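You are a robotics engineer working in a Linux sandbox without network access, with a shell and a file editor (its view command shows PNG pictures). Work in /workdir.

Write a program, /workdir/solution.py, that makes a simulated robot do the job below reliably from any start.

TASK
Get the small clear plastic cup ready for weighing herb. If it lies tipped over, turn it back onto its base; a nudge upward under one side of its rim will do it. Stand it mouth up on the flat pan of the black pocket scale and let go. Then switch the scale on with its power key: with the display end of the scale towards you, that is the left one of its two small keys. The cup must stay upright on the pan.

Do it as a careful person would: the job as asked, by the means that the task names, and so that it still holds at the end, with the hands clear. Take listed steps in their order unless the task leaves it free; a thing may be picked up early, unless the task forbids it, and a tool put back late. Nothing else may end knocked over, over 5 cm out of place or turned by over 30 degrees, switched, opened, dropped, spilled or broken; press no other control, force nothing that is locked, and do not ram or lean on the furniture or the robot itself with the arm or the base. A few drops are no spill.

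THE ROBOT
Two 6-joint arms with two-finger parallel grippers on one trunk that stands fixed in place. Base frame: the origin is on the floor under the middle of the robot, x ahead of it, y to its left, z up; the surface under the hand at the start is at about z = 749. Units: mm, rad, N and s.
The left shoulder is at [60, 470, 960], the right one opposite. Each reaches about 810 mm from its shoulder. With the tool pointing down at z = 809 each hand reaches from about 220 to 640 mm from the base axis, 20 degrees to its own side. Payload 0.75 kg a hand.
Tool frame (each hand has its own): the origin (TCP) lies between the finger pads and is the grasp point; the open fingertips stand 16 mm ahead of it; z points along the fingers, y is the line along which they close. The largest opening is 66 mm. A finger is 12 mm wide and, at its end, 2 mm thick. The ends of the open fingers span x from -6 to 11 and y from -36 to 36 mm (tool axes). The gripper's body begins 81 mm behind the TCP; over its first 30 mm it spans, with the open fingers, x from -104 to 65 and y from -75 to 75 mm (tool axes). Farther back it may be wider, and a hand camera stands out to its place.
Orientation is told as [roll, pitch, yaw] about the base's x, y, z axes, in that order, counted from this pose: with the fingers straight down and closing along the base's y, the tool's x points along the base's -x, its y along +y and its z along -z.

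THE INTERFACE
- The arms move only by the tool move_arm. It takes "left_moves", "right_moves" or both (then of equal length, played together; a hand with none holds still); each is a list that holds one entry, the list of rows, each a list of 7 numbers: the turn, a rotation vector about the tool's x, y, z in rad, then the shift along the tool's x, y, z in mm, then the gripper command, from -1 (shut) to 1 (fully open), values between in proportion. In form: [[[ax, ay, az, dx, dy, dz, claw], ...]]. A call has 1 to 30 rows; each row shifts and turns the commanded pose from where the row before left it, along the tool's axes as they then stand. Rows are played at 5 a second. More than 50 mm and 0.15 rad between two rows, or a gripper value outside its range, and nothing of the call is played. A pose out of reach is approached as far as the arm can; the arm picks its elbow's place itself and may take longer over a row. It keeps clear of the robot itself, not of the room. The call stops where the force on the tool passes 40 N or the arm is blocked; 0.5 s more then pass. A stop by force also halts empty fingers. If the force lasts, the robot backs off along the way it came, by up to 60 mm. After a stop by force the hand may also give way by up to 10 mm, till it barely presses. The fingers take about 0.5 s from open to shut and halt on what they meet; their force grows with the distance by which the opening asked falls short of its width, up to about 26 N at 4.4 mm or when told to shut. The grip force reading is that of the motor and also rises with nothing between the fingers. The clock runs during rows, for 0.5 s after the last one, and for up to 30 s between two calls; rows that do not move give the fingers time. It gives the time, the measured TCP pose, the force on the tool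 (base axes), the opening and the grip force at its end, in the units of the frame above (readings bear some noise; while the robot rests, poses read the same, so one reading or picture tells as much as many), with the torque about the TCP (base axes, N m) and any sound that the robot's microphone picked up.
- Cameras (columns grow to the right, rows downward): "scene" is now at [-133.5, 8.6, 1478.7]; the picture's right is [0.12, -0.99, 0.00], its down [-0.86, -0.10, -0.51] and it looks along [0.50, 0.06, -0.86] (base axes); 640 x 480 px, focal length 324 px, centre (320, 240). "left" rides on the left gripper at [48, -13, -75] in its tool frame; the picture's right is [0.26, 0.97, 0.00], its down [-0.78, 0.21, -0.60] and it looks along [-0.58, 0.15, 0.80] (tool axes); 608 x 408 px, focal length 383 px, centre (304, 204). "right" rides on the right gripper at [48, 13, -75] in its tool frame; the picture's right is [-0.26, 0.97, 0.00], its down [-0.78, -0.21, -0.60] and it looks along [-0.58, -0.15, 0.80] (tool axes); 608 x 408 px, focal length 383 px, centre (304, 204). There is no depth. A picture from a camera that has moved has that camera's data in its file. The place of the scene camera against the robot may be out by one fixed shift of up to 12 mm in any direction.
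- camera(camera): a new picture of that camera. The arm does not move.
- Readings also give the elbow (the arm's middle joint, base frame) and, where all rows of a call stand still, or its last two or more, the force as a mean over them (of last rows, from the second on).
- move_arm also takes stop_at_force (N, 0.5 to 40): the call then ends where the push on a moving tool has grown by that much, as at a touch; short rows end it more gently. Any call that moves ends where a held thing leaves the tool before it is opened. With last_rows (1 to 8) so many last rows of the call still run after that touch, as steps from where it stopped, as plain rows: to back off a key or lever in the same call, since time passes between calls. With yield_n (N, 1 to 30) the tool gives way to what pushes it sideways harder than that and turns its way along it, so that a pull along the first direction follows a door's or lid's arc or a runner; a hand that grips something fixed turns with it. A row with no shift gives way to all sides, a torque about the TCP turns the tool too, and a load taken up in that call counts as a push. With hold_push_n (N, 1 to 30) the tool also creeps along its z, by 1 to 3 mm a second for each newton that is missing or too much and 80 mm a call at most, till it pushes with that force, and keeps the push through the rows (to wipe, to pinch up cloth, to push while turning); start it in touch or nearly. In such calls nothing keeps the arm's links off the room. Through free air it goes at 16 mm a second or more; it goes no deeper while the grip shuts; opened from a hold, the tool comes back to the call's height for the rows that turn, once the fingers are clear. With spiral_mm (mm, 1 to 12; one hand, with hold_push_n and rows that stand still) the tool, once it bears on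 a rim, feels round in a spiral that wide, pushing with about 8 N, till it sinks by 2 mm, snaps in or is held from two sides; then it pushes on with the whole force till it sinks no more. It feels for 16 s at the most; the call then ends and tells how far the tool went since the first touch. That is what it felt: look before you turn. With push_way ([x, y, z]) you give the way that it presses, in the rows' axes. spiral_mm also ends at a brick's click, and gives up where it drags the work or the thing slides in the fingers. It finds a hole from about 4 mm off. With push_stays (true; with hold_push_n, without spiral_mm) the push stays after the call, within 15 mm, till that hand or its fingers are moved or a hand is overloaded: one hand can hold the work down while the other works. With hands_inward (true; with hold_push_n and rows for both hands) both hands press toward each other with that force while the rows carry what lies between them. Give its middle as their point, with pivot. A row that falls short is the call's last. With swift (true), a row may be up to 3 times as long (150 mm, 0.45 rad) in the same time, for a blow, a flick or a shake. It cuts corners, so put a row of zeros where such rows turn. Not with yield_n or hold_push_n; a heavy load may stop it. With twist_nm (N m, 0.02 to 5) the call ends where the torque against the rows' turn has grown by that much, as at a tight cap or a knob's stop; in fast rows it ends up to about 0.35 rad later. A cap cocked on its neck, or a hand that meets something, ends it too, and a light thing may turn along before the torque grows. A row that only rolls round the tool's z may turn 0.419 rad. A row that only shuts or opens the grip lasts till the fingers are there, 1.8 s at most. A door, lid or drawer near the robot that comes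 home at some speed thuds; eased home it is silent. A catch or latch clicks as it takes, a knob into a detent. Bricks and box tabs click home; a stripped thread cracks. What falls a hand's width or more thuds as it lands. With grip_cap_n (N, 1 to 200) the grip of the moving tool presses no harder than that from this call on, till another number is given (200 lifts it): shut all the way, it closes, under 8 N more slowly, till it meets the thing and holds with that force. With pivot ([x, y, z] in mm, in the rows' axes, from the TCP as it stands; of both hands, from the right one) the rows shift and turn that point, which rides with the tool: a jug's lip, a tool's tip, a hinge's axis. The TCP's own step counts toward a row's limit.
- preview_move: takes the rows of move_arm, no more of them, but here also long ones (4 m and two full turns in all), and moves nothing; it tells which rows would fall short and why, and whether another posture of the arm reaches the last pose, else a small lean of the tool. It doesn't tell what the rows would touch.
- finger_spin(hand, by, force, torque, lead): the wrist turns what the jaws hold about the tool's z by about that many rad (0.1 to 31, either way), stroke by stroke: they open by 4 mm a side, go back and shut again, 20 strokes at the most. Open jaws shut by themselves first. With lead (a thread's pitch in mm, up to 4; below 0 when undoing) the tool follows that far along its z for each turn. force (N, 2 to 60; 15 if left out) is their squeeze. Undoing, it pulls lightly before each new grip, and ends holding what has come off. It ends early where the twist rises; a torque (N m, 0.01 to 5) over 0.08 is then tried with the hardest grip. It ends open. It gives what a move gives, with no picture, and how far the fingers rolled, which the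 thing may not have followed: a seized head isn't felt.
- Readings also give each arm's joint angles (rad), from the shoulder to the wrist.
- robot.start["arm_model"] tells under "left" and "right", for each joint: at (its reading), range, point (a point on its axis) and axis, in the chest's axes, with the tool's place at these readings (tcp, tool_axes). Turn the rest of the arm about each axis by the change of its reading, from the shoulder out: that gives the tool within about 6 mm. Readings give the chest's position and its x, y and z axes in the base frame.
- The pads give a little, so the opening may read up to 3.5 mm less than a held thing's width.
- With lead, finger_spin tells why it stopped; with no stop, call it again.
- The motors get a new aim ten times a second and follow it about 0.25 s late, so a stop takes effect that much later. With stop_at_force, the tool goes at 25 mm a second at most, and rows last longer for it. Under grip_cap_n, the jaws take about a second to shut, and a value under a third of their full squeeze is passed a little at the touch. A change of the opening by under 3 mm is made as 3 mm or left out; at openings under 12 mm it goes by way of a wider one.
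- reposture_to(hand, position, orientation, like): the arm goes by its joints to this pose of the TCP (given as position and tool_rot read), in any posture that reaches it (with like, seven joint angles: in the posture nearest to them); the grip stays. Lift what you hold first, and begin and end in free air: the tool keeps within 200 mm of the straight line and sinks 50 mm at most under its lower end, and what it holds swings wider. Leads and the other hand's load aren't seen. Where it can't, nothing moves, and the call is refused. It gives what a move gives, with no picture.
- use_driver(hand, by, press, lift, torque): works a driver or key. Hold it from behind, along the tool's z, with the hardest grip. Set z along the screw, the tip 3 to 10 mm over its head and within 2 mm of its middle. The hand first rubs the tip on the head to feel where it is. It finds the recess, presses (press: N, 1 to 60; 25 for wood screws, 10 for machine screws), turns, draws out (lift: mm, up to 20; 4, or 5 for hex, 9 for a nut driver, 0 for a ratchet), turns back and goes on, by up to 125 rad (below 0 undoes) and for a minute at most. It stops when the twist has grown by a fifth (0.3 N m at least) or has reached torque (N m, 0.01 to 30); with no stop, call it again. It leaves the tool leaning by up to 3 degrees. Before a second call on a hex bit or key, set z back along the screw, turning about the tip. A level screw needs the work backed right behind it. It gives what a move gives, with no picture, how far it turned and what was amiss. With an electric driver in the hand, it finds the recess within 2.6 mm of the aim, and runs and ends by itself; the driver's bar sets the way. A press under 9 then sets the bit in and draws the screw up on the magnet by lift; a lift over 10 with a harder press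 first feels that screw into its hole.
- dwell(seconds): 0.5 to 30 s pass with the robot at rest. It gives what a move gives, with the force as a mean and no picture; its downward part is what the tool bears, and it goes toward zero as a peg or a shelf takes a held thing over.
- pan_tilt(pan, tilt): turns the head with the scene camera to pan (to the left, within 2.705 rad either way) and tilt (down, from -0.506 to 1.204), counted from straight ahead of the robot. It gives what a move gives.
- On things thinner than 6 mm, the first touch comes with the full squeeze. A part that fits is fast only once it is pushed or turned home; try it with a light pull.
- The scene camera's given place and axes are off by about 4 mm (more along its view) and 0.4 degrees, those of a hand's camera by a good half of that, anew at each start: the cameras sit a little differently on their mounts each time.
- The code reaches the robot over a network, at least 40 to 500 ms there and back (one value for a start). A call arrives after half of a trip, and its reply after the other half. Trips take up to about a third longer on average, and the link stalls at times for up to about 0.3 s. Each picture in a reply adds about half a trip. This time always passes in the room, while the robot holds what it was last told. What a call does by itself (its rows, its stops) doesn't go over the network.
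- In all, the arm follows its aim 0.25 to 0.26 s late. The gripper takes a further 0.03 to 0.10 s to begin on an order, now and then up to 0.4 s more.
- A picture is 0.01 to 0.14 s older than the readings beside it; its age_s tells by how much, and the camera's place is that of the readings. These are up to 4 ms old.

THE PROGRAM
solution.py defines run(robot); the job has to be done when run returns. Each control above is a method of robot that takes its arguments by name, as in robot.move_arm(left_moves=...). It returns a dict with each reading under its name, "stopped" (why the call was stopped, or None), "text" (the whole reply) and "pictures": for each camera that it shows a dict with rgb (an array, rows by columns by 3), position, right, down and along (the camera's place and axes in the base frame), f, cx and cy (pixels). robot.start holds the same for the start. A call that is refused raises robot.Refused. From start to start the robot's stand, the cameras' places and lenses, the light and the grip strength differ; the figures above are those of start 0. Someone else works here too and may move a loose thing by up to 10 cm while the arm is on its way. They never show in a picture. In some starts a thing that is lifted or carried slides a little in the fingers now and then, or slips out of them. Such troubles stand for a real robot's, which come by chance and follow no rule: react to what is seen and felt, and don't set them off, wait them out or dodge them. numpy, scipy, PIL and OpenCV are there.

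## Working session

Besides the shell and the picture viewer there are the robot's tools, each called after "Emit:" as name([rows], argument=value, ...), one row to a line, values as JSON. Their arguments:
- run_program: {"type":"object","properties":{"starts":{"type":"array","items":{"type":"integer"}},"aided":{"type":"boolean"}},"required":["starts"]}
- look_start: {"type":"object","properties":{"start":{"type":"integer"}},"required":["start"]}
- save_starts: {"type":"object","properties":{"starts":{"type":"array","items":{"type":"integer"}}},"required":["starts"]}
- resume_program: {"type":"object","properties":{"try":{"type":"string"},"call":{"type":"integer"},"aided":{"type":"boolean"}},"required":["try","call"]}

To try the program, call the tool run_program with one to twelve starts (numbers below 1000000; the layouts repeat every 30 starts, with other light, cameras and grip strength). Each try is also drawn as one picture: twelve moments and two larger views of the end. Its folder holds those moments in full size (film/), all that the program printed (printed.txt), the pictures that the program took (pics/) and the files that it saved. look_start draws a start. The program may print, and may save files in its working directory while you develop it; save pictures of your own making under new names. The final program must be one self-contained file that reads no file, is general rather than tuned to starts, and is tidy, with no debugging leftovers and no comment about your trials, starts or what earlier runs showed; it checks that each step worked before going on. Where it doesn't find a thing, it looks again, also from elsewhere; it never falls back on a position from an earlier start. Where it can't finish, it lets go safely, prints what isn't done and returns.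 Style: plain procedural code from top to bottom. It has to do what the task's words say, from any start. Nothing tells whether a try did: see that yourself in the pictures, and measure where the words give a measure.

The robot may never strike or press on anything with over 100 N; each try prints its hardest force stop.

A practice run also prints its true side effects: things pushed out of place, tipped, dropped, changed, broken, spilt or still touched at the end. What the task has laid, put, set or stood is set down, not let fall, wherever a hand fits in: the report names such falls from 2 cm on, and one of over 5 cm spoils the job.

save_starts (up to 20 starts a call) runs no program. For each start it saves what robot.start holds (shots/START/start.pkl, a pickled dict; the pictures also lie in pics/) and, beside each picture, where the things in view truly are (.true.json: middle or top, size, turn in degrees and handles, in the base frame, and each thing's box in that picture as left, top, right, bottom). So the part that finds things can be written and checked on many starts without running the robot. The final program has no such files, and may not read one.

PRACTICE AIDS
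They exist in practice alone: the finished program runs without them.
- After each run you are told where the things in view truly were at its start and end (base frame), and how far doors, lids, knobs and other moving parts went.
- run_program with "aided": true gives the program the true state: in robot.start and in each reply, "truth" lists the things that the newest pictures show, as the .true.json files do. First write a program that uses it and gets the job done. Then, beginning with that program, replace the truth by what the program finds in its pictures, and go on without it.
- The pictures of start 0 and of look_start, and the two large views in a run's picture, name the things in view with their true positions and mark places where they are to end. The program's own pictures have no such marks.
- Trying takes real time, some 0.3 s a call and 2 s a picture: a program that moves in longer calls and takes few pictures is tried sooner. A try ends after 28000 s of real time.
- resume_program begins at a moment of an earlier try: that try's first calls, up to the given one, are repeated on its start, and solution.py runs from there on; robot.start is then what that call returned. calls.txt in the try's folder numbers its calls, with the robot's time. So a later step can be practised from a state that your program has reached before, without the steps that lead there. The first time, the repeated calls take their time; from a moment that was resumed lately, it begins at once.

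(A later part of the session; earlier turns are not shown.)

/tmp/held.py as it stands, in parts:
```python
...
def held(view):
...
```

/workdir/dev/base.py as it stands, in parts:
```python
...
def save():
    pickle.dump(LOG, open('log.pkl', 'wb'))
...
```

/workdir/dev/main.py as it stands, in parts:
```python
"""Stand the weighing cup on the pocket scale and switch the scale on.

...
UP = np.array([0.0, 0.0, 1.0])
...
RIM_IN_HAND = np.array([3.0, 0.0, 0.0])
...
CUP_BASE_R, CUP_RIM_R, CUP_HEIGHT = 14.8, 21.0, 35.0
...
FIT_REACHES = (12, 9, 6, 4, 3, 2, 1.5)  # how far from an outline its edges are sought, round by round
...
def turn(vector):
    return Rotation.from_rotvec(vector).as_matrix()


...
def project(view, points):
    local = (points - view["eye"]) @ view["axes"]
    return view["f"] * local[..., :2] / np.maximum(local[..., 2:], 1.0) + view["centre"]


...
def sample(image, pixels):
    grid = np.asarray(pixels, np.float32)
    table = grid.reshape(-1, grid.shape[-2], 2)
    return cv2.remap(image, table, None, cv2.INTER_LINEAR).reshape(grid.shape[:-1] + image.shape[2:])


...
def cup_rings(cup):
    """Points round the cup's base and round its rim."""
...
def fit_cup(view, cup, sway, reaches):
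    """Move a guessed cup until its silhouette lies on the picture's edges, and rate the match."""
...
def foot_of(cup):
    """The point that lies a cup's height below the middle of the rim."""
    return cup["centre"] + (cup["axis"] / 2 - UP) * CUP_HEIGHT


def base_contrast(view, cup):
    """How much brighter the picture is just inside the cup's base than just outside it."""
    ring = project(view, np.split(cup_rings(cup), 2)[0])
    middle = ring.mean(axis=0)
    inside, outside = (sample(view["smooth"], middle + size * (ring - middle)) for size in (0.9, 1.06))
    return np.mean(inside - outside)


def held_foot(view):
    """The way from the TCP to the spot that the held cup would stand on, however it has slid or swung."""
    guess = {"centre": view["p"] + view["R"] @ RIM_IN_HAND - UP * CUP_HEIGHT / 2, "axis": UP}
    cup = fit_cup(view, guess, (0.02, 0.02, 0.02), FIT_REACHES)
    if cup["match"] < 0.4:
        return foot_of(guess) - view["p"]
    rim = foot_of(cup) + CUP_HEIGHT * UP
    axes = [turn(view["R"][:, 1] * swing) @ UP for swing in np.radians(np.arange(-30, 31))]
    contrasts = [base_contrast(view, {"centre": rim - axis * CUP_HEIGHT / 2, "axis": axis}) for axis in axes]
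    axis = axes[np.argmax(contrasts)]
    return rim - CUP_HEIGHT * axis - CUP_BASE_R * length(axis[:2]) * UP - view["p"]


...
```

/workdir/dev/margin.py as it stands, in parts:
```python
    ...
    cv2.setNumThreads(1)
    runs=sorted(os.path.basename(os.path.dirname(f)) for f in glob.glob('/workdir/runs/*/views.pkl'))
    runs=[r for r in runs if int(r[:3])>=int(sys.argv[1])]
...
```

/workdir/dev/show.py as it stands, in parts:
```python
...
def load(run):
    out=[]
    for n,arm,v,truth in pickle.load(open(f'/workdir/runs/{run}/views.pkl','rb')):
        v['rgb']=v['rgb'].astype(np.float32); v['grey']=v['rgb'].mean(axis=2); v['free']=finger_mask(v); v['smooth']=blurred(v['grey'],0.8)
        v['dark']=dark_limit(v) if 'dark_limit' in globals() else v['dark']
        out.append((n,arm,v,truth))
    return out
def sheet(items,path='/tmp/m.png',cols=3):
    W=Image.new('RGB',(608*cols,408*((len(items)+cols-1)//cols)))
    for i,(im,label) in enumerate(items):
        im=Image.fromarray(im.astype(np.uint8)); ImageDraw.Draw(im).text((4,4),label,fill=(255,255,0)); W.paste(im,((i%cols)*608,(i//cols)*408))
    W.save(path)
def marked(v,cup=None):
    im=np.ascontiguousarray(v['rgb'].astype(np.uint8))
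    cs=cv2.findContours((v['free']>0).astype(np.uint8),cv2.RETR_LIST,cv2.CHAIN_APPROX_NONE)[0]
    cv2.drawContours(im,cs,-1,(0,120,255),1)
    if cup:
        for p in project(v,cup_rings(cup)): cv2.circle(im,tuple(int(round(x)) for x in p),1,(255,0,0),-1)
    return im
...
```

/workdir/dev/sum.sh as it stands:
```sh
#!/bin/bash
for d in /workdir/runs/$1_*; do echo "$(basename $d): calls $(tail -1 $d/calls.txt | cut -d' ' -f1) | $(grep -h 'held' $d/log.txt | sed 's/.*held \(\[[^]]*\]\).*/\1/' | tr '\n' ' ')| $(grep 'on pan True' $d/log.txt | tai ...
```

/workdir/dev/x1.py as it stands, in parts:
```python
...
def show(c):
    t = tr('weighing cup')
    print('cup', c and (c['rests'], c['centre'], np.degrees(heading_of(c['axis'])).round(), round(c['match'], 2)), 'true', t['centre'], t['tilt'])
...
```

View /tmp/m.png

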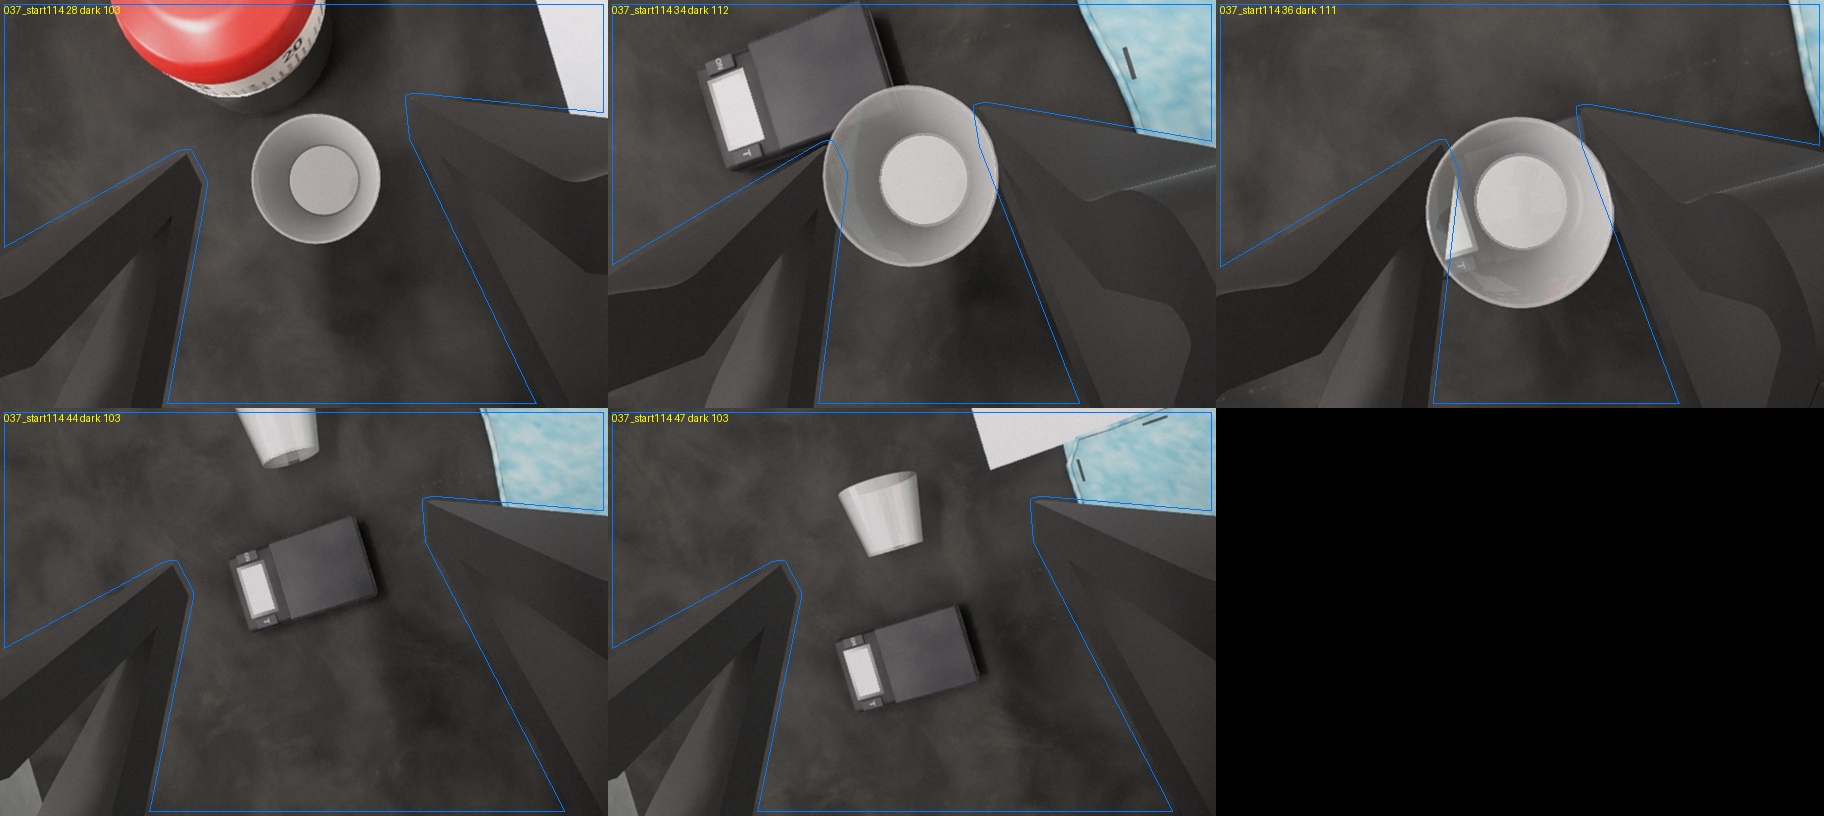

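View /workdir/runs/037_start114/film.png

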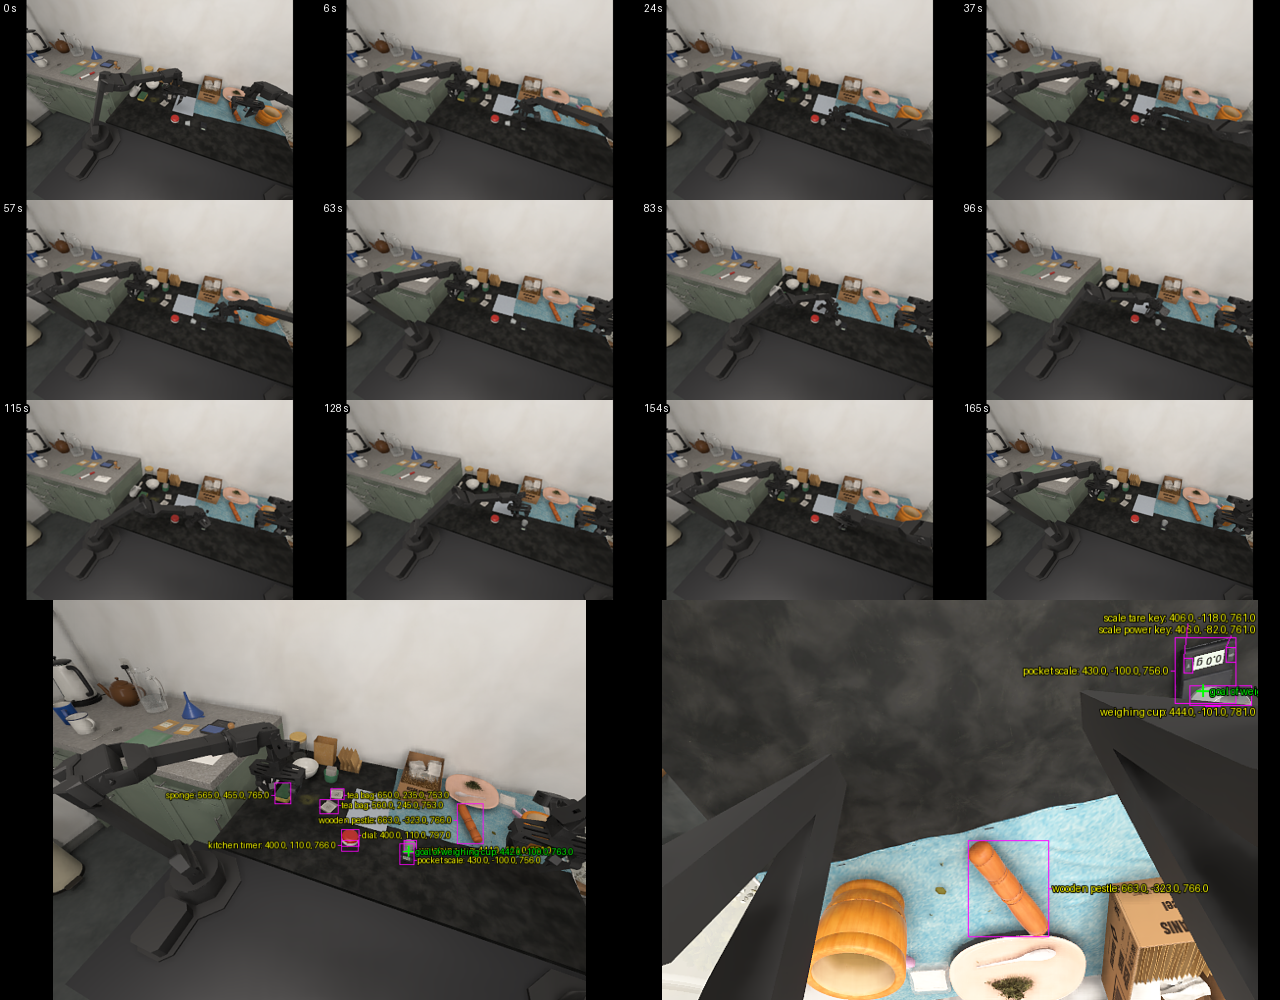

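```bash
cd /workdir && cat dev/load.py; cat > dev/held_dbg.py <<'EOF'
exec(open('/workdir/dev/show.py').read().split("if __name__")[0])
import matplotlib
items=[]
for spec in sys.argv[1:]:
    run,k=spec.split(':')
    for n,arm,v,truth in load(run):
        if n!=int(k): continue
        guess = {"centre": v["p"] + v["R"] @ RIM_IN_HAND - UP * CUP_HEIGHT / 2, "axis": UP}
        cup = fit_cup(v, guess, (0.02, 0.02, 0.02), FIT_REACHES)
        rim = foot_of(cup) + CUP_HEIGHT * UP
        print('match',cup['match'],'rim in hand',v['R'].T@(rim-v['p']), cup['axis'])
        sw=np.arange(-30,31)
        axes = [turn(v["R"][:, 1] * s) @ UP for s in np.radians(sw)]
        c = [base_contrast(v, {"centre": rim - a * CUP_HEIGHT / 2, "axis": a}) for a in axes]
        print(np.round(c,1), sw[np.argmax(c)])
        a=axes[np.argmax(c)]
        items.append((marked(v,cup),'fit')); items.append((marked(v,{"centre": rim - a * CUP_HEIGHT / 2, "axis": a}),'best'))
sheet(items,cols=2)
EOF
sed -i '/import matplotlib/d' dev/held_dbg.py; python3 dev/held_dbg.py 037_start114:36 037_start112:36
```

```text
import pickle,sys,time,types,glob
exec(open('/workdir/dev/main.py').read())
np.set_printoptions(suppress=True,precision=1,linewidth=200)
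match 0.9753694581280788 rim in hand [-1.2 -0.7 -7.1] [-0.  0.  1.]
[10.7 12.5 15.8 20.8 28.1 27.1 21.8 14.1  3.1 -1.7 -1.6 -0.2  0.4  0.2  0.4  0.8  0.8  1.   1.1  1.9  2.1  2.1  2.7  3.1  3.7  4.3  5.2  5.9  6.3  7.4  8.   8.4  8.5  8.7  8.7  8.3  7.8  6.8  5.9
  5.   4.   4.   3.3  3.1  2.9  2.5  1.6  1.  -0.5  1.4 10.2 16.2 21.2 23.3 16.9 12.7  9.8  8.5  6.6  7.   5.7] -26
match 1.0 rim in hand [ 2.3  0.  -5. ] [-0. -0.  1.]
[ 8.1  8.1 11.4 12.3 14.4 15.9 19.1 24.8 35.1 38.8 31.9 22.8  8.9 -1.9 -2.4 -1.7 -1.3 -0.4  0.2  0.5  1.2  1.7  1.6  2.4  3.2  3.9  5.1  6.4  8.6 11.1 15.7 22.7 36.6 49.5 60.2 57.5 45.8 31.  19.9
 15.  10.9  7.9  5.7  4.5  2.8  2.   1.2  1.1  1.   0.9  0.5 -0.2 -2.7 -3.3  5.7 15.2 22.6 27.7 22.7 14.7 13.3] 4
```

View /tmp/m.png

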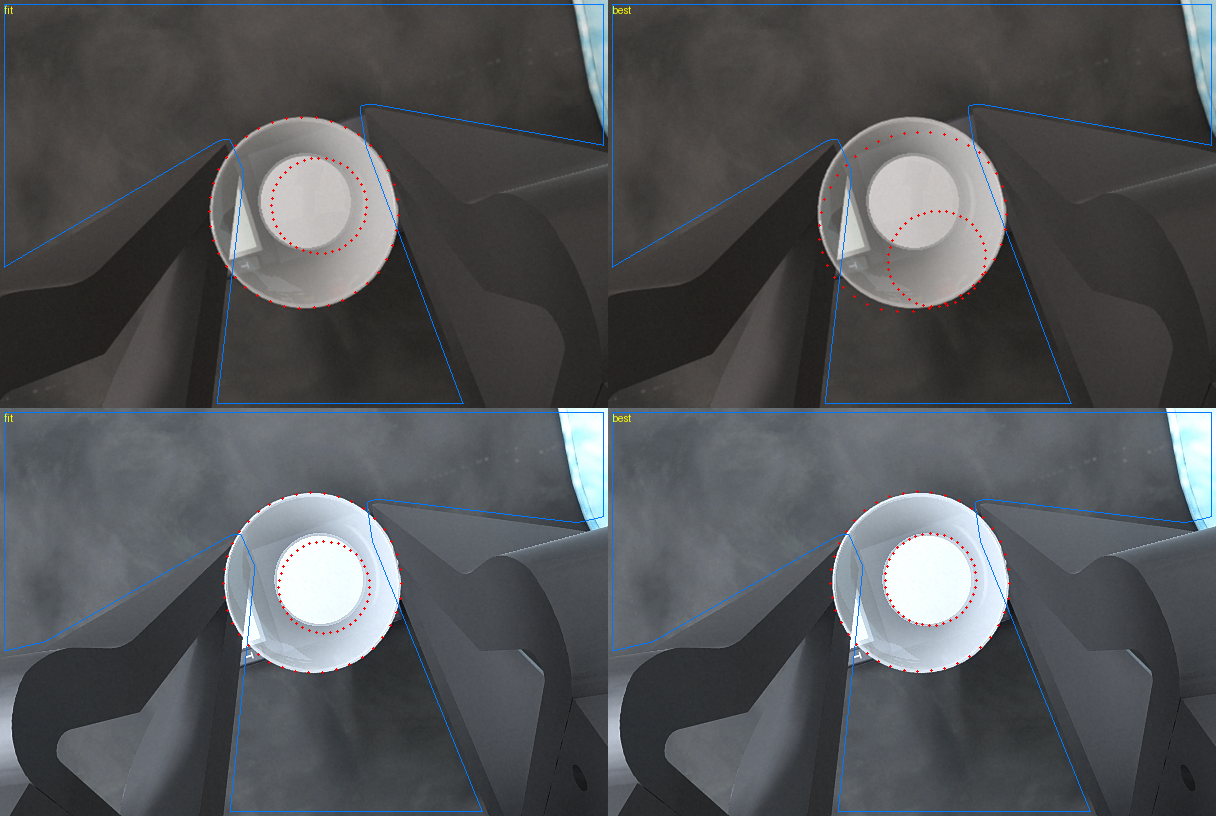

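```bash
cd /workdir && cp dev/main.py dev/old/main_037.py && cat > dev/held_all.py <<'EOF'
exec(open('/workdir/dev/show.py').read().split("if __name__")[0])
import re,os
out=[]
for d in sorted(glob.glob('/workdir/runs/*')):
    if not (os.path.exists(d+'/log.txt') and os.path.exists(d+'/views.pkl')): continue
    ns=[int(m.group(1)) for m in re.finditer(r'\[(\d+)\]\s+held',open(d+'/log.txt').read())]
    if not ns: continue
    try: vs=load(os.path.basename(d))
    except Exception as e: print(d,'skip',repr(e)[:60]); continue
    for n,arm,v,truth in vs:
        if n in ns: out.append((os.path.basename(d),n,v,truth.get('weighing cup')))
print(len(out))
pickle.dump(out,open('/tmp/held.pkl','wb'))
print(out[0][0],out[0][3])
EOF
python3 dev/held_all.py
```

```text
102
008_start2 {'name': 'weighing cup', 'centre': [392.0, -97.0, 797.0], 'size': [42.0, 41.0, 35.0], 'yaw': -115.0, 'tilt': 1, 'foot_top_z': [779.0, 814.0]}
```

```bash
cd /workdir && cat > dev/held_try.py <<'EOF'
exec(open('/workdir/dev/show.py').read().split("if __name__")[0])
data=pickle.load(open('/tmp/held.pkl','rb'))
def contrast(view, cup):
    ring = project(view, np.split(cup_rings(cup), 2)[0])
    middle = ring.mean(axis=0)
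    inside, outside = (sample(view["smooth"], middle + size * (ring - middle)) for size in (0.9, 1.06))
    return inside - outside
L=np.arange(-30,30.1,1.5)
rows=[];items=[]
for run,n,v,t in data:
    guess = {"centre": v["p"] + v["R"] @ RIM_IN_HAND - UP * CUP_HEIGHT / 2, "axis": UP}
    cup = fit_cup(v, guess, (0.02, 0.02, 0.02), FIT_REACHES)
    rim = foot_of(cup) + CUP_HEIGHT * UP
    t0=time.time()
    y=v['R'][:,1]; h=np.cross(UP,y)
    ab=np.array([(a,b) for a in L for b in L])
    axes=[turn(np.radians(a*y+b*h))@UP for a,b in ab]
    C=np.array([contrast(v,{"centre": rim - a * CUP_HEIGHT / 2, "axis": a}) for a in axes])
    dt=time.time()-t0
    s=''
    for name,sc in (('mean',C.mean(1)),('q25',np.percentile(C,25,axis=1)),('tanh',np.tanh(C/15).mean(1))):
        k=sc.argmax(); far=np.linalg.norm(ab-ab[k],axis=1)>7
        s+=f' | {name} {ab[k]} {sc[k]:.2f} 2nd {sc[far].max():.2f}'
    print(run,n,f'm {cup["match"]:.2f} w {v["width"]:.1f}',v['R'].T@(rim-v['p']),'tilt',t and t.get('tilt'),s)
    items.append((marked(v,{"centre": rim - axes[k] * CUP_HEIGHT / 2, "axis": axes[k]})[60:340,170:450],f'{run} {n}'))
print(dt)
W=Image.new('RGB',(13*150,8*150))
for i,(im,l) in enumerate(items):
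    im=Image.fromarray(im).resize((150,150),Image.LANCZOS); ImageDraw.Draw(im).text((2,2),l,fill=(255,255,0)); W.paste(im,((i%13)*150,(i//13)*150))
W.save('/tmp/m.png')
EOF
python3 dev/held_try.py | sed 's/  */ /g'
```

```text
008_start2 48 m 0.93 w 37.9 [ 2. 0. -1.3] tilt 1 | mean [0. 0.] 79.26 2nd 44.35 | q25 [0. 1.5] 32.43 2nd -0.04 | tanh [1.5 1.5] 0.97 2nd 0.34
008_start3 43 m 0.96 w 37.6 [-4. -0.2 -1.5] tilt 1 | mean [0. 0.] 78.74 2nd 43.11 | q25 [0. 1.5] 41.93 2nd -0.19 | tanh [0. 1.5] 0.99 2nd 0.32
008_start4 44 m 0.94 w 38.2 [ 1.6 0.1 -0.3] tilt 0 | mean [0. 0.] 76.53 2nd 41.94 | q25 [1.5 1.5] 26.91 2nd 0.07 | tanh [0. 1.5] 0.95 2nd 0.34
008_start5 66 m 0.92 w 38.3 [-0.4 -0.2 1. ] tilt 0 | mean [0. 0.] 69.62 2nd 31.22 | q25 [0. 0.] 49.96 2nd -0.37 | tanh [0. 1.5] 1.00 2nd 0.31
008_start6 43 m 0.97 w 37.4 [ 2.9 -0. -2.7] tilt 3 | mean [ 1.5 -1.5] 74.95 2nd 38.77 | q25 [1.5 0. ] 34.89 2nd -0.25 | tanh [1.5 0. ] 0.98 2nd 0.29
008_start7 45 m 0.98 w 37.2 [ 1.8 0. -2.9] tilt 2 | mean [1.5 0. ] 81.33 2nd 41.48 | q25 [1.5 1.5] 42.94 2nd -0.03 | tanh [1.5 1.5] 0.99 2nd 0.31
009_start3 38 m 1.00 w 58.1 [ 0.5 -1.2 -0.4] tilt 0 | mean [0. 1.5] 60.29 2nd 41.09 | q25 [0. 1.5] 28.56 2nd 0.36 | tanh [0. 1.5] 0.98 2nd 0.27
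009_start3 40 m 1.00 w 37.2 [-3.6 -0.2 -2.2] tilt 1 | mean [0. 1.5] 78.32 2nd 40.59 | q25 [1.5 1.5] 43.64 2nd 0.51 | tanh [0. 3.] 0.99 2nd 0.29
009_start3 45 m 0.98 w 37.2 [-3.9 -0.1 -3.2] tilt 1 | mean [1.5 0. ] 81.79 2nd 43.49 | q25 [1.5 1.5] 45.63 2nd -0.06 | tanh [0. 1.5] 0.99 2nd 0.31
009_start3 48 m 0.91 w 37.2 [-3.8 -0.1 -3.5] tilt 0 | mean [0. 0.] 47.46 2nd 41.93 | q25 [0. 1.5] 25.03 2nd -0.08 | tanh [0. 1.5] 0.95 2nd 0.26
009_start3 50 m 0.85 w 58.1 [-2.9 -0.7 -4.7] tilt 0 | mean [0. 1.5] 55.97 2nd 44.04 | q25 [0. 1.5] 25.27 2nd -0.43 | tanh [0. 1.5] 0.97 2nd 0.26
009_start7 39 m 1.00 w 58.0 [ 2.3 0.1 -1.3] tilt 0 | mean [0. 1.5] 61.37 2nd 44.27 | q25 [0. 1.5] 28.94 2nd 0.76 | tanh [0. 1.5] 0.98 2nd 0.34
009_start7 41 m 1.00 w 37.8 [ 2.1 -0. -0.7] tilt 0 | mean [0. 0.] 50.71 2nd 42.06 | q25 [0. 1.5] 19.69 2nd 0.48 | tanh [0. 1.5] 0.93 2nd 0.34
009_start7 46 m 0.98 w 37.4 [ 2.1 -0. -3. ] tilt 2 | mean [1.5 1.5] 78.65 2nd 42.33 | q25 [1.5 1.5] 40.27 2nd -0.28 | tanh [1.5 3. ] 0.99 2nd 0.31
009_start7 50 m 0.97 w 37.4 [ 2.1 -0. -3.1] tilt 0 | mean [0. 1.5] 52.56 2nd 40.23 | q25 [1.5 1.5] 26.33 2nd 0.25 | tanh [0. 1.5] 0.90 2nd 0.31
009_start7 52 m 0.86 w 58.4 [ 3. -0.1 -3.5] tilt 0 | mean [0. 1.5] 58.91 2nd 47.14 | q25 [0. 1.5] 33.38 2nd -0.40 | tanh [0. 1.5] 0.98 2nd 0.32
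009_start8 40 m 1.00 w 58.0 [2.2 0.8 0.4] tilt 0 | mean [0. 1.5] 68.07 2nd 40.28 | q25 [0. 1.5] 56.47 2nd 0.91 | tanh [0. 1.5] 1.00 2nd 0.23
009_start8 42 m 1.00 w 38.4 [ 3.2 0.1 -0.6] tilt 0 | mean [0. 0.] 55.90 2nd 43.46 | q25 [1.5 0. ] 23.34 2nd 0.09 | tanh [0. 0.] 0.92 2nd 0.31
009_start8 48 m 0.94 w 38.4 [ 3.3 0.1 -0.7] tilt 1 | mean [1.5 0. ] 64.07 2nd 45.03 | q25 [1.5 0. ] 33.81 2nd -0.07 | tanh [1.5 0. ] 0.98 2nd 0.31
009_start8 55 m 0.91 w 38.4 [ 3.4 0. -1.3] tilt 0 | mean [1.5 0. ] 58.68 2nd 42.16 | q25 [0. 1.5] 41.19 2nd 0.15 | tanh [0. 1.5] 0.99 2nd 0.29
009_start8 57 m 0.82 w 58.4 [ 4.7 -0.8 -3.2] tilt 0 | mean [0. 1.5] 67.16 2nd 48.21 | q25 [0. 1.5] 55.10 2nd -0.39 | tanh [0. 1.5] 1.00 2nd 0.32
012_start10 37 m 0.92 w 38.2 [2.5 0.1 0.5] tilt 1 | mean [0. 0.] 76.30 2nd 31.62 | q25 [0. 0.] 55.22 2nd -0.33 | tanh [0. 0.] 1.00 2nd 0.28
012_start11 38 m 0.96 w 37.8 [ 1.8 0. -2.2] tilt 2 | mean [1.5 1.5] 75.82 2nd 39.79 | q25 [1.5 1.5] 51.48 2nd 0.23 | tanh [1.5 1.5] 1.00 2nd 0.28
012_start12 39 m 1.00 w 36.3 [ 3. 0.1 -5.1] tilt 3 | mean [ 3. -1.5] 61.75 2nd 44.47 | q25 [3. 0.] 34.17 2nd -0.24 | tanh [3. 0.] 0.98 2nd 0.33
012_start13 36 m 0.94 w 37.8 [ 2. -0.1 -0.7] tilt 0 | mean [0. 0.] 52.35 2nd 42.08 | q25 [0. 1.5] 11.20 2nd 0.08 | tanh [0. 1.5] 0.76 2nd 0.34
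012_start14 37 m 0.94 w 38.1 [ 1.2 -0. 0.4] tilt 1 | mean [0. 0.] 84.48 2nd 36.54 | q25 [0. 0.] 60.99 2nd -0.19 | tanh [0. 0.] 1.00 2nd 0.31
012_start15 38 m 0.94 w 37.8 [ 2.8 0. -0.7] tilt 1 | mean [1.5 0. ] 85.14 2nd 36.46 | q25 [1.5 0. ] 56.42 2nd -0.52 | tanh [1.5 0. ] 1.00 2nd 0.30
012_start15 99 m 0.92 w 39.6 [1.6 0.3 1.9] tilt 0 | mean [0. 0.] 74.83 2nd 31.71 | q25 [0. 0.] 46.12 2nd -0.16 | tanh [0. 0.] 1.00 2nd 0.27
012_start16 43 m 0.94 w 38.7 [1.3 0.2 0.5] tilt 1 | mean [0. 0.] 81.96 2nd 40.31 | q25 [0. 0.] 49.67 2nd 0.02 | tanh [1.5 1.5] 1.00 2nd 0.29
012_start17 41 m 0.88 w 38.4 [ 2.4 -0.5 0.3] tilt 0 | mean [0. 0.] 79.89 2nd 41.76 | q25 [0. 0.] 48.14 2nd -0.34 | tanh [0. 0.] 1.00 2nd 0.29
012_start18 42 m 0.94 w 38.4 [3.1 0. 0.6] tilt 0 | mean [0. 0.] 72.81 2nd 33.46 | q25 [0. 0.] 39.79 2nd -0.00 | tanh [0. 1.5] 0.99 2nd 0.29
012_start19 38 m 0.94 w 38.0 [ 2. 0.2 -0.3] tilt 1 | mean [1.5 0. ] 78.83 2nd 40.67 | q25 [1.5 0. ] 48.85 2nd -0.39 | tanh [1.5 0. ] 1.00 2nd 0.29
012_start20 37 m 0.94 w 38.2 [ 1.6 -0. 0.3] tilt 0 | mean [0. 0.] 64.72 2nd 45.04 | q25 [1.5 1.5] 7.46 2nd 0.20 | tanh [0. 1.5] 0.75 2nd 0.37
012_start20 93 m 0.96 w 40.0 [ 1.8 -0.1 3.4] tilt 1 | mean [1.5 0. ] 71.75 2nd 43.59 | q25 [ 0. -1.5] 22.94 2nd 0.15 | tanh [ 0. -1.5] 0.92 2nd 0.40
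012_start9 41 m 0.94 w 37.8 [ 4.5 -0.2 -1.3] tilt 0 | mean [0. 0.] 65.33 2nd 41.09 | q25 [0. 1.5] 32.38 2nd 0.17 | tanh [0. 1.5] 0.98 2nd 0.37
019_start15 37 m 0.99 w 36.7 [ 1.2 0.1 -3.8] tilt 5 | mean [4.5 0. ] 89.30 2nd 39.18 | q25 [4.5 0. ] 60.36 2nd -0.37 | tanh [4.5 0. ] 1.00 2nd 0.29
019_start21 37 m 0.94 w 38.2 [ 2.1 -0. -0.1] tilt 0 | mean [0. 0.] 70.24 2nd 39.55 | q25 [1.5 1.5] 26.22 2nd 0.26 | tanh [0. 1.5] 0.95 2nd 0.34
019_start22 43 m 0.91 w 38.2 [ 2.4 0. -0.7] tilt 1 | mean [0. 0.] 84.54 2nd 37.20 | q25 [0. 0.] 61.74 2nd -0.06 | tanh [1.5 0. ] 1.00 2nd 0.28
019_start23 37 m 0.90 w 36.1 [ 0.6 0.2 -6.6] tilt 10 | mean [7.5 0. ] 82.87 2nd 37.59 | q25 [7.5 0. ] 60.25 2nd -0.07 | tanh [7.5 0. ] 1.00 2nd 0.30
019_start24 40 m 0.94 w 37.7 [ 2.1 0.1 -0.6] tilt 1 | mean [0. 0.] 56.54 2nd 35.32 | q25 [1.5 1.5] 23.35 2nd 0.41 | tanh [1.5 1.5] 0.94 2nd 0.34
019_start25 37 m 0.91 w 38.1 [ 2.6 0.2 -0.2] tilt 1 | mean [1.5 0. ] 64.22 2nd 32.56 | q25 [1.5 0. ] 38.43 2nd -0.33 | tanh [1.5 0. ] 0.99 2nd 0.28
019_start26 41 m 0.96 w 38.4 [1.8 0. 0.5] tilt 1 | mean [0. 0.] 55.58 2nd 44.21 | q25 [0. 0.] 30.92 2nd -0.12 | tanh [0. 0.] 0.98 2nd 0.35
019_start27 39 m 0.94 w 38.9 [-0.5 0.2 1. ] tilt 1 | mean [0. 1.5] 79.66 2nd 41.53 | q25 [0. 1.5] 54.38 2nd -0.01 | tanh [0. 1.5] 1.00 2nd 0.30
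019_start28 40 m 0.96 w 38.3 [ 3. -0. -0.1] tilt 1 | mean [1.5 0. ] 79.44 2nd 42.16 | q25 [1.5 0. ] 54.87 2nd -0.29 | tanh [1.5 0. ] 1.00 2nd 0.32
019_start29 37 m 0.94 w 38.4 [ 2.3 0.2 -0.6] tilt 0 | mean [0. 0.] 69.40 2nd 38.55 | q25 [0. 0.] 47.83 2nd -0.34 | tanh [0. 0.] 1.00 2nd 0.28
023_start23 40 m 0.94 w 38.4 [ 2.8 0. -0.2] tilt 1 | mean [0. 0.] 83.68 2nd 36.65 | q25 [0. 0.] 63.95 2nd -0.23 | tanh [0. 1.5] 1.00 2nd 0.29
023_start26 39 m 0.96 w 38.9 [0.9 0. 1.4] tilt 0 | mean [0. 0.] 66.06 2nd 43.30 | q25 [0. 0.] 40.23 2nd -0.13 | tanh [0. 0.] 0.99 2nd 0.30
023_start27 40 m 0.94 w 38.2 [ 1.8 0.2 -0.4] tilt 0 | mean [0. 0.] 85.15 2nd 40.48 | q25 [0. 0.] 60.96 2nd -0.16 | tanh [0. 1.5] 1.00 2nd 0.30
023_start30 38 m 0.98 w 37.0 [ 2.6 0. -4.8] tilt 4 | mean [3. 1.5] 79.51 2nd 39.77 | q25 [3. 1.5] 54.33 2nd -0.09 | tanh [3. 1.5] 1.00 2nd 0.28
023_start31 39 m 0.92 w 39.0 [ 2.2 -0.2 1.1] tilt 0 | mean [0. 0.] 72.68 2nd 34.98 | q25 [0. 0.] 47.02 2nd 0.24 | tanh [0. 1.5] 1.00 2nd 0.35
023_start32 39 m 0.92 w 38.9 [ 2.9 -0. 1.4] tilt 1 | mean [1.5 0. ] 71.32 2nd 36.96 | q25 [1.5 1.5] 47.00 2nd 0.12 | tanh [1.5 1.5] 1.00 2nd 0.35
023_start33 37 m 0.96 w 37.7 [ 1.7 0.1 -1. ] tilt 1 | mean [1.5 1.5] 72.68 2nd 36.84 | q25 [1.5 1.5] 35.95 2nd -0.19 | tanh [1.5 1.5] 0.98 2nd 0.30
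023_start34 37 m 0.96 w 38.8 [1.1 0.1 1.2] tilt 0 | mean [0. 0.] 81.01 2nd 39.53 | q25 [0. 0.] 48.97 2nd -0.12 | tanh [0. 1.5] 1.00 2nd 0.32
023_start35 37 m 0.90 w 38.5 [1.1 0.1 0.9] tilt 1 | mean [0. 0.] 63.59 2nd 43.74 | q25 [0. 0.] 35.34 2nd -0.07 | tanh [0. 0.] 0.99 2nd 0.31
023_start36 38 m 0.96 w 37.8 [ 2.4 0. -0.9] tilt 1 | mean [0. 1.5] 81.24 2nd 37.53 | q25 [0. 1.5] 57.72 2nd -0.47 | tanh [0. 1.5] 1.00 2nd 0.28
028_start101 40 m 0.92 w 37.4 [ 3.2 0. -2.7] tilt None | mean [4.5 1.5] 79.23 2nd 39.09 | q25 [4.5 1.5] 50.28 2nd -0.42 | tanh [4.5 1.5] 1.00 2nd 0.27
028_start102 40 m 0.98 w 37.8 [ 1. -0.1 -1. ] tilt None | mean [0. 0.] 56.96 2nd 44.46 | q25 [0. 0.] 30.02 2nd 0.01 | tanh [0. 0.] 0.97 2nd 0.33
028_start103 38 m 0.89 w 38.2 [ 2.8 -0.1 -0.2] tilt None | mean [1.5 0. ] 69.51 2nd 42.84 | q25 [1.5 1.5] 21.52 2nd 0.36 | tanh [0. 1.5] 0.90 2nd 0.37
028_start104 37 m 0.92 w 38.3 [ 3.8 -0. 0.3] tilt None | mean [1.5 0. ] 76.63 2nd 31.48 | q25 [0. 0.] 55.14 2nd -0.06 | tanh [1.5 0. ] 1.00 2nd 0.27
028_start105 37 m 0.98 w 36.2 [ 0.9 0.2 -4.9] tilt None | mean [ 4.5 -1.5] 68.86 2nd 40.12 | q25 [3. 0.] 21.80 2nd 0.51 | tanh [3. 0.] 0.91 2nd 0.31
028_start106 37 m 0.96 w 38.3 [ 3.2 0.1 -0.1] tilt None | mean [0. 0.] 51.81 2nd 43.70 | q25 [0. 0.] 13.92 2nd 0.13 | tanh [0. 1.5] 0.83 2nd 0.33
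028_start107 43 m 0.89 w 38.4 [ 2.7 -0.5 0.2] tilt None | mean [0. 1.5] 58.69 2nd 36.46 | q25 [0. 1.5] 38.05 2nd 0.12 | tanh [0. 1.5] 0.99 2nd 0.35
028_start108 38 m 0.94 w 38.2 [1.6 0. 0.5] tilt None | mean [1.5 0. ] 71.80 2nd 38.57 | q25 [1.5 1.5] 32.49 2nd -0.26 | tanh [1.5 1.5] 0.97 2nd 0.33
028_start109 38 m 0.96 w 38.1 [ 2.6 0.1 -1.4] tilt None | mean [0. 0.] 61.01 2nd 38.38 | q25 [0. 1.5] 19.86 2nd 0.44 | tanh [0. 1.5] 0.90 2nd 0.37
028_start110 39 m 0.96 w 38.5 [ 1.8 0.1 -0.6] tilt None | mean [0. 0.] 74.51 2nd 39.66 | q25 [0. 1.5] 50.59 2nd -0.11 | tanh [0. 1.5] 1.00 2nd 0.30
029_start40 110 m 0.94 w 38.3 [ 2.1 -0. -0.1] tilt 1 | mean [1.5 0. ] 78.66 2nd 38.82 | q25 [1.5 0. ] 43.87 2nd -0.50 | tanh [1.5 0. ] 0.99 2nd 0.29
029_start41 59 m 0.94 w 38.0 [ 3.8 -0.1 -1.4] tilt 2 | mean [1.5 0. ] 54.64 2nd 44.73 | q25 [1.5 0. ] 26.57 2nd -0.03 | tanh [1.5 0. ] 0.96 2nd 0.32
029_start42 37 m 0.98 w 38.4 [ 0.1 -0.2 1.6] tilt 0 | mean [0. 0.] 92.51 2nd 38.31 | q25 [0. 0.] 68.59 2nd -0.17 | tanh [0. 0.] 1.00 2nd 0.28
029_start43 39 m 0.93 w 37.4 [-2.6 0.2 -2.7] tilt 5 | mean [4.5 0. ] 62.01 2nd 42.88 | q25 [4.5 0. ] 36.39 2nd -0.14 | tanh [4.5 0. ] 0.99 2nd 0.30
029_start44 54 m 0.92 w 39.0 [ 2.4 -0.3 1.1] tilt 0 | mean [0. 0.] 84.09 2nd 38.44 | q25 [0. 0.] 59.81 2nd -0.16 | tanh [0. 0.] 1.00 2nd 0.29
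029_start45 64 m 0.96 w 37.5 [ 1. -0.4 -2.7] tilt 2 | mean [1.5 1.5] 76.71 2nd 40.90 | q25 [1.5 1.5] 41.89 2nd -0.11 | tanh [1.5 1.5] 0.99 2nd 0.34
030_start46 60 m 0.94 w 38.9 [ 1.2 -0.3 1.1] tilt 0 | mean [0. 0.] 65.38 2nd 42.07 | q25 [0. 1.5] 30.87 2nd -0.11 | tanh [0. 1.5] 0.98 2nd 0.37
030_start47 56 m 0.96 w 38.4 [ 2.5 -0. -0.3] tilt 0 | mean [0. 0.] 74.72 2nd 40.06 | q25 [0. 0.] 38.75 2nd 0.14 | tanh [1.5 1.5] 0.99 2nd 0.32
030_start48 60 m 0.94 w 39.0 [ 3.1 -0. 1.2] tilt 1 | mean [0. 0.] 74.81 2nd 39.89 | q25 [1.5 1.5] 26.99 2nd -0.20 | tanh [0. 1.5] 0.96 2nd 0.32
030_start49 62 m 0.98 w 38.2 [ 2.3 0. -0.3] tilt 0 | mean [0. 0.] 71.98 2nd 43.21 | q25 [0. 0.] 35.65 2nd -0.03 | tanh [0. 0.] 0.98 2nd 0.34
030_start50 60 m 0.98 w 37.8 [ 1.5 0. -0.2] tilt 0 | mean [0. 0.] 61.24 2nd 42.19 | q25 [0. 1.5] 17.69 2nd 0.13 | tanh [0. 1.5] 0.88 2nd 0.36
030_start51 78 m 0.96 w 37.8 [ 1.3 -0.1 -0.7] tilt 1 | mean [0. 0.] 73.13 2nd 41.10 | q25 [0. 0.] 29.92 2nd 0.30 | tanh [0. 1.5] 0.97 2nd 0.34
034_start1 39 m 0.92 w 38.0 [-0.9 -0.4 0.6] tilt 0 | mean [0. 0.] 57.02 2nd 41.93 | q25 [0. 1.5] 0.68 2nd 0.16 | tanh [0. 1.5] 0.66 2nd 0.36
034_start2 37 m 0.96 w 38.1 [ 0.8 0. -1. ] tilt 0 | mean [0. 0.] 75.11 2nd 42.72 | q25 [1.5 1.5] 31.23 2nd -0.03 | tanh [1.5 1.5] 0.95 2nd 0.35
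034_start51 41 m 0.96 w 38.6 [ 2.1 -0. 0.6] tilt 0 | mean [0. 0.] 70.52 2nd 41.22 | q25 [0. 1.5] 28.30 2nd 0.12 | tanh [-1.5 1.5] 0.95 2nd 0.35
034_start52 38 m 0.92 w 38.4 [2.7 0. 0.9] tilt 1 | mean [0. 1.5] 62.21 2nd 42.59 | q25 [0. 1.5] 37.04 2nd 0.02 | tanh [0. 1.5] 0.99 2nd 0.34
036_start53 50 m 0.91 w 37.8 [-0.4 -0.2 -1. ] tilt 2 | mean [1.5 0. ] 84.14 2nd 40.72 | q25 [1.5 0. ] 55.91 2nd -0.14 | tanh [1.5 1.5] 1.00 2nd 0.28
036_start53 69 m 0.93 w 37.8 [ 1.6 -0.2 -1. ] tilt 0 | mean [0. 0.] 80.38 2nd 38.13 | q25 [0. 0.] 54.68 2nd -0.36 | tanh [0. 0.] 1.00 2nd 0.28
036_start60 55 m 0.98 w 36.9 [-2. 0.2 -2.1] tilt 5 | mean [ 3. -1.5] 86.08 2nd 40.21 | q25 [ 3. -1.5] 56.41 2nd 0.08 | tanh [3. 0.] 1.00 2nd 0.28
036_start60 75 m 0.96 w 36.9 [ 1.6 0.2 -6.2] tilt 6 | mean [4.5 0. ] 80.64 2nd 41.42 | q25 [4.5 0. ] 54.39 2nd -0.24 | tanh [4.5 0. ] 1.00 2nd 0.28
036_start61 53 m 0.89 w 38.4 [ 3.6 0. -1. ] tilt 0 | mean [0. 0.] 79.24 2nd 44.86 | q25 [0. 1.5] 37.02 2nd 0.13 | tanh [0. 1.5] 0.98 2nd 0.36
036_start61 89 m 0.90 w 38.8 [ 1.4 -0.3 0.1] tilt 1 | mean [0. 1.5] 70.71 2nd 40.99 | q25 [0. 1.5] 39.60 2nd -0.09 | tanh [0. 1.5] 0.99 2nd 0.32
036_start62 58 m 1.00 w 38.4 [ 2.2 -0. 0.2] tilt 1 | mean [0. 0.] 83.95 2nd 42.93 | q25 [0. 0.] 51.13 2nd 0.07 | tanh [0. 0.] 1.00 2nd 0.27
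036_start62 89 m 1.00 w 38.8 [1.7 0.1 0.3] tilt 1 | mean [1.5 0. ] 84.59 2nd 46.46 | q25 [1.5 0. ] 55.33 2nd -0.11 | tanh [1.5 0. ] 1.00 2nd 0.30
036_start63 49 m 1.00 w 38.6 [0.2 0.2 0.8] tilt 0 | mean [0. 0.] 83.63 2nd 39.46 | q25 [0. 0.] 55.96 2nd -0.03 | tanh [0. 0.] 1.00 2nd 0.31
036_start63 74 m 0.98 w 38.6 [0.6 0.2 0.3] tilt 0 | mean [0. 0.] 75.39 2nd 39.26 | q25 [0. 0.] 52.10 2nd -0.19 | tanh [0. 0.] 1.00 2nd 0.29
037_start111 37 m 0.94 w 38.4 [ 2.7 -0.1 0.2] tilt None | mean [1.5 0. ] 80.86 2nd 44.73 | q25 [1.5 1.5] 45.59 2nd -0.19 | tanh [1.5 0. ] 1.00 2nd 0.33
037_start112 36 m 1.00 w 37.0 [ 2.3 0. -5. ] tilt None | mean [4.5 1.5] 76.72 2nd 43.50 | q25 [4.5 1.5] 49.64 2nd -0.14 | tanh [4.5 1.5] 1.00 2nd 0.33
037_start113 41 m 0.96 w 38.8 [1.8 0. 0.5] tilt None | mean [0. 0.] 75.27 2nd 41.42 | q25 [0. 0.] 51.87 2nd -0.10 | tanh [0. 0.] 1.00 2nd 0.30
037_start114 36 m 0.98 w 36.2 [-1.2 -0.7 -7.1] tilt None | mean [3. 6.] 67.83 2nd 34.92 | q25 [3. 6.] 37.21 2nd 0.22 | tanh [3. 7.5] 0.98 2nd 0.33
037_start114 80 m 0.83 w 38.3 [ 1.2 -0.1 0. ] tilt None | mean [0. 0.] 83.29 2nd 40.88 | q25 [ 0. -1.5] 52.85 2nd -0.23 | tanh [ 0. -1.5] 1.00 2nd 0.34
037_start115 41 m 0.96 w 38.1 [ 0.3 -0. -0.4] tilt None | mean [0. 0.] 73.45 2nd 39.36 | q25 [0. 1.5] 42.64 2nd -0.29 | tanh [0. 1.5] 0.99 2nd 0.32
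037_start116 37 m 0.94 w 39.4 [2.1 0.1 1.3] tilt None | mean [0. 0.] 82.96 2nd 37.54 | q25 [0. 0.] 60.21 2nd 0.06 | tanh [0. 0.] 1.00 2nd 0.33
037_start117 36 m 0.98 w 37.4 [ 0.6 0.1 -2.8] tilt None | mean [1.5 0. ] 74.94 2nd 39.70 | q25 [1.5 0. ] 49.57 2nd -0.20 | tanh [1.5 0. ] 1.00 2nd 0.31
037_start118 40 m 0.96 w 37.2 [ 1.8 0. -3.2] tilt None | mean [6. 0.] 86.38 2nd 39.37 | q25 [6. 0.] 62.83 2nd -0.53 | tanh [6. 0.] 1.00 2nd 0.25
037_start119 36 m 0.94 w 38.4 [1.5 0.1 0.7] tilt None | mean [1.5 0. ] 80.06 2nd 37.29 | q25 [1.5 0. ] 53.43 2nd -0.29 | tanh [1.5 0. ] 1.00 2nd 0.29
037_start120 37 m 0.94 w 38.5 [1.4 0.2 1.7] tilt None | mean [0. 0.] 74.88 2nd 41.68 | q25 [0. 1.5] 44.09 2nd 0.05 | tanh [0. 1.5] 0.99 2nd 0.31
0.14471650123596191
```

```bash
cd /workdir && python3 - <<'EOF'
s=open('dev/main.py').read()
old='''    """How much brighter the picture is just inside the cup's base than just outside it."""
    ring = project(view, np.split(cup_rings(cup), 2)[0])
    middle = ring.mean(axis=0)
    inside, outside = (sample(view["smooth"], middle + size * (ring - middle)) for size in (0.9, 1.06))
    return np.mean(inside - outside)
'''
new='''    """How well the picture is brighter just inside the cup's base than just outside it, all the way round."""
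    ring = project(view, np.split(cup_rings(cup), 2)[0])
    middle = ring.mean(axis=0)
    inside, outside = (sample(view["smooth"], middle + size * (ring - middle)) for size in (0.9, 1.06))
    return np.mean(np.tanh((inside - outside) / 40.0))
'''
assert old in s; s=s.replace(old,new)
old='''    axes = [turn(view["R"][:, 1] * swing) @ UP for swing in np.radians(np.arange(-30, 31))]
    contrasts = [base_contrast(view, {"centre": rim - axis * CUP_HEIGHT / 2, "axis": axis}) for axis in axes]
    axis = axes[np.argmax(contrasts)]
'''
new='''    leans = np.radians(np.arange(-30, 31))
    axes = [turn([about_x, about_y, 0.0]) @ UP for about_x in leans for about_y in leans]
    contrasts = [base_contrast(view, {"centre": rim - axis * CUP_HEIGHT / 2, "axis": axis}) for axis in axes]
    axis = axes[np.argmax(contrasts)] if max(contrasts) > 0.45 else UP
'''
assert old in s; s=s.replace(old,new)
open('dev/main.py','w').write(s)
EOF
cat > dev/held_try2.py <<'EOF'
exec(open('/workdir/dev/show.py').read().split("if __name__")[0])
data=pickle.load(open('/tmp/held.pkl','rb'))
L=np.arange(-30,31); ab=np.array([(a,b) for a in L for b in L]); axes=[turn(np.radians([a,b,0]))@UP for a,b in ab]
best=[];second=[];items=[]
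for run,n,v,t in data:
    guess = {"centre": v["p"] + v["R"] @ RIM_IN_HAND - UP * CUP_HEIGHT / 2, "axis": UP}
    cup = fit_cup(v, guess, (0.02, 0.02, 0.02), FIT_REACHES); rim = foot_of(cup) + CUP_HEIGHT * UP
    sc=np.array([base_contrast(v,{"centre": rim - a * CUP_HEIGHT / 2, "axis": a}) for a in axes])
    k=sc.argmax(); best.append(sc[k]); second.append(sc[np.linalg.norm(ab-ab[k],axis=1)>7].max())
    if np.linalg.norm(ab[k])>2.5 or sc[k]<0.75:
        t0=time.time(); f=held_foot(v); dt=time.time()-t0
        print(run,n,ab[k],round(sc[k],2),round(second[-1],2),'true tilt',t and t.get('tilt'),v['R'].T@(f+35*UP),round(dt,2))
        items.append((marked(v,{"centre": rim - axes[k] * CUP_HEIGHT / 2, "axis": axes[k]})[60:340,170:450],f'{run} {n}'))
print(np.percentile(best,[0,5,50])*100,np.percentile(second,[50,95,100])*100)
W=Image.new('RGB',(6*280,((len(items)+5)//6)*280))
for i,(im,l) in enumerate(items):
    im=Image.fromarray(im); ImageDraw.Draw(im).text((2,2),l,fill=(255,255,0)); W.paste(im,((i%6)*280,(i//6)*280))
W.save('/tmp/m.png')
EOF
python3 dev/held_try2.py
```

```text
009_start3 40 [1 3] 0.85 0.3 true tilt 1 [-3.6 -2.  -1.3] 0.32
009_start3 48 [1 1] 0.69 0.28 true tilt 0 [-3.5 -0.8 -2.9] 0.32
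009_start7 41 [-1  1] 0.67 0.33 true tilt 0 [ 1.3 -0.6 -0.8] 0.33
009_start7 50 [1 2] 0.74 0.29 true tilt 0 [ 2.2 -1.3 -2.4] 0.33
012_start13 36 [0 1] 0.66 0.31 true tilt 0 [ 1.7 -0.7 -0.5] 0.32
012_start20 37 [1 1] 0.66 0.32 true tilt 0 [ 1.8 -0.7  0.9] 0.32
019_start15 37 [4 0] 0.95 0.3 true tilt 5 [ 2.7 -0.1 -1.6] 0.32
019_start23 37 [ 8 -1] 0.95 0.31 true tilt 10 [ 3.6  0.3 -2.4] 0.33
023_start30 38 [3 1] 0.92 0.3 true tilt 4 [ 3.6 -0.7 -3.1] 0.33
028_start101 40 [4 1] 0.92 0.28 true tilt None [ 4.6 -0.8 -0.5] 0.34
028_start105 37 [4 0] 0.76 0.31 true tilt None [ 2.4 -0.1 -2.7] 0.34
028_start106 37 [0 1] 0.7 0.3 true tilt None [ 3.  -0.5  0. ] 0.34
028_start109 38 [1 2] 0.74 0.32 true tilt None [ 2.6 -1.2 -0.7] 0.34
029_start43 39 [ 4 -1] 0.87 0.3 true tilt 5 [-1.1  0.3 -0.5] 0.34
030_start50 60 [0 1] 0.73 0.32 true tilt 0 [ 1.3 -0.6 -0. ] 0.34
034_start1 39 [0 1] 0.6 0.32 true tilt 0 [-1.1 -1.   0.7] 0.34
036_start60 55 [ 3 -1] 0.95 0.3 true tilt 5 [-0.9  0.6 -0.5] 0.34
036_start60 75 [5 0] 0.94 0.28 true tilt 6 [ 3.4 -0.1 -3.5] 0.34
037_start112 36 [5 1] 0.91 0.32 true tilt None [ 4.1 -0.9 -2.4] 0.34
037_start114 36 [4 6] 0.85 0.31 true tilt None [-0.4 -4.5 -4.6] 0.34
037_start118 40 [ 6 -1] 0.96 0.27 true tilt None [4.  0.3 0.1] 0.36
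[59.8 69.8 88. ] [30.  32.6 32.9]
```

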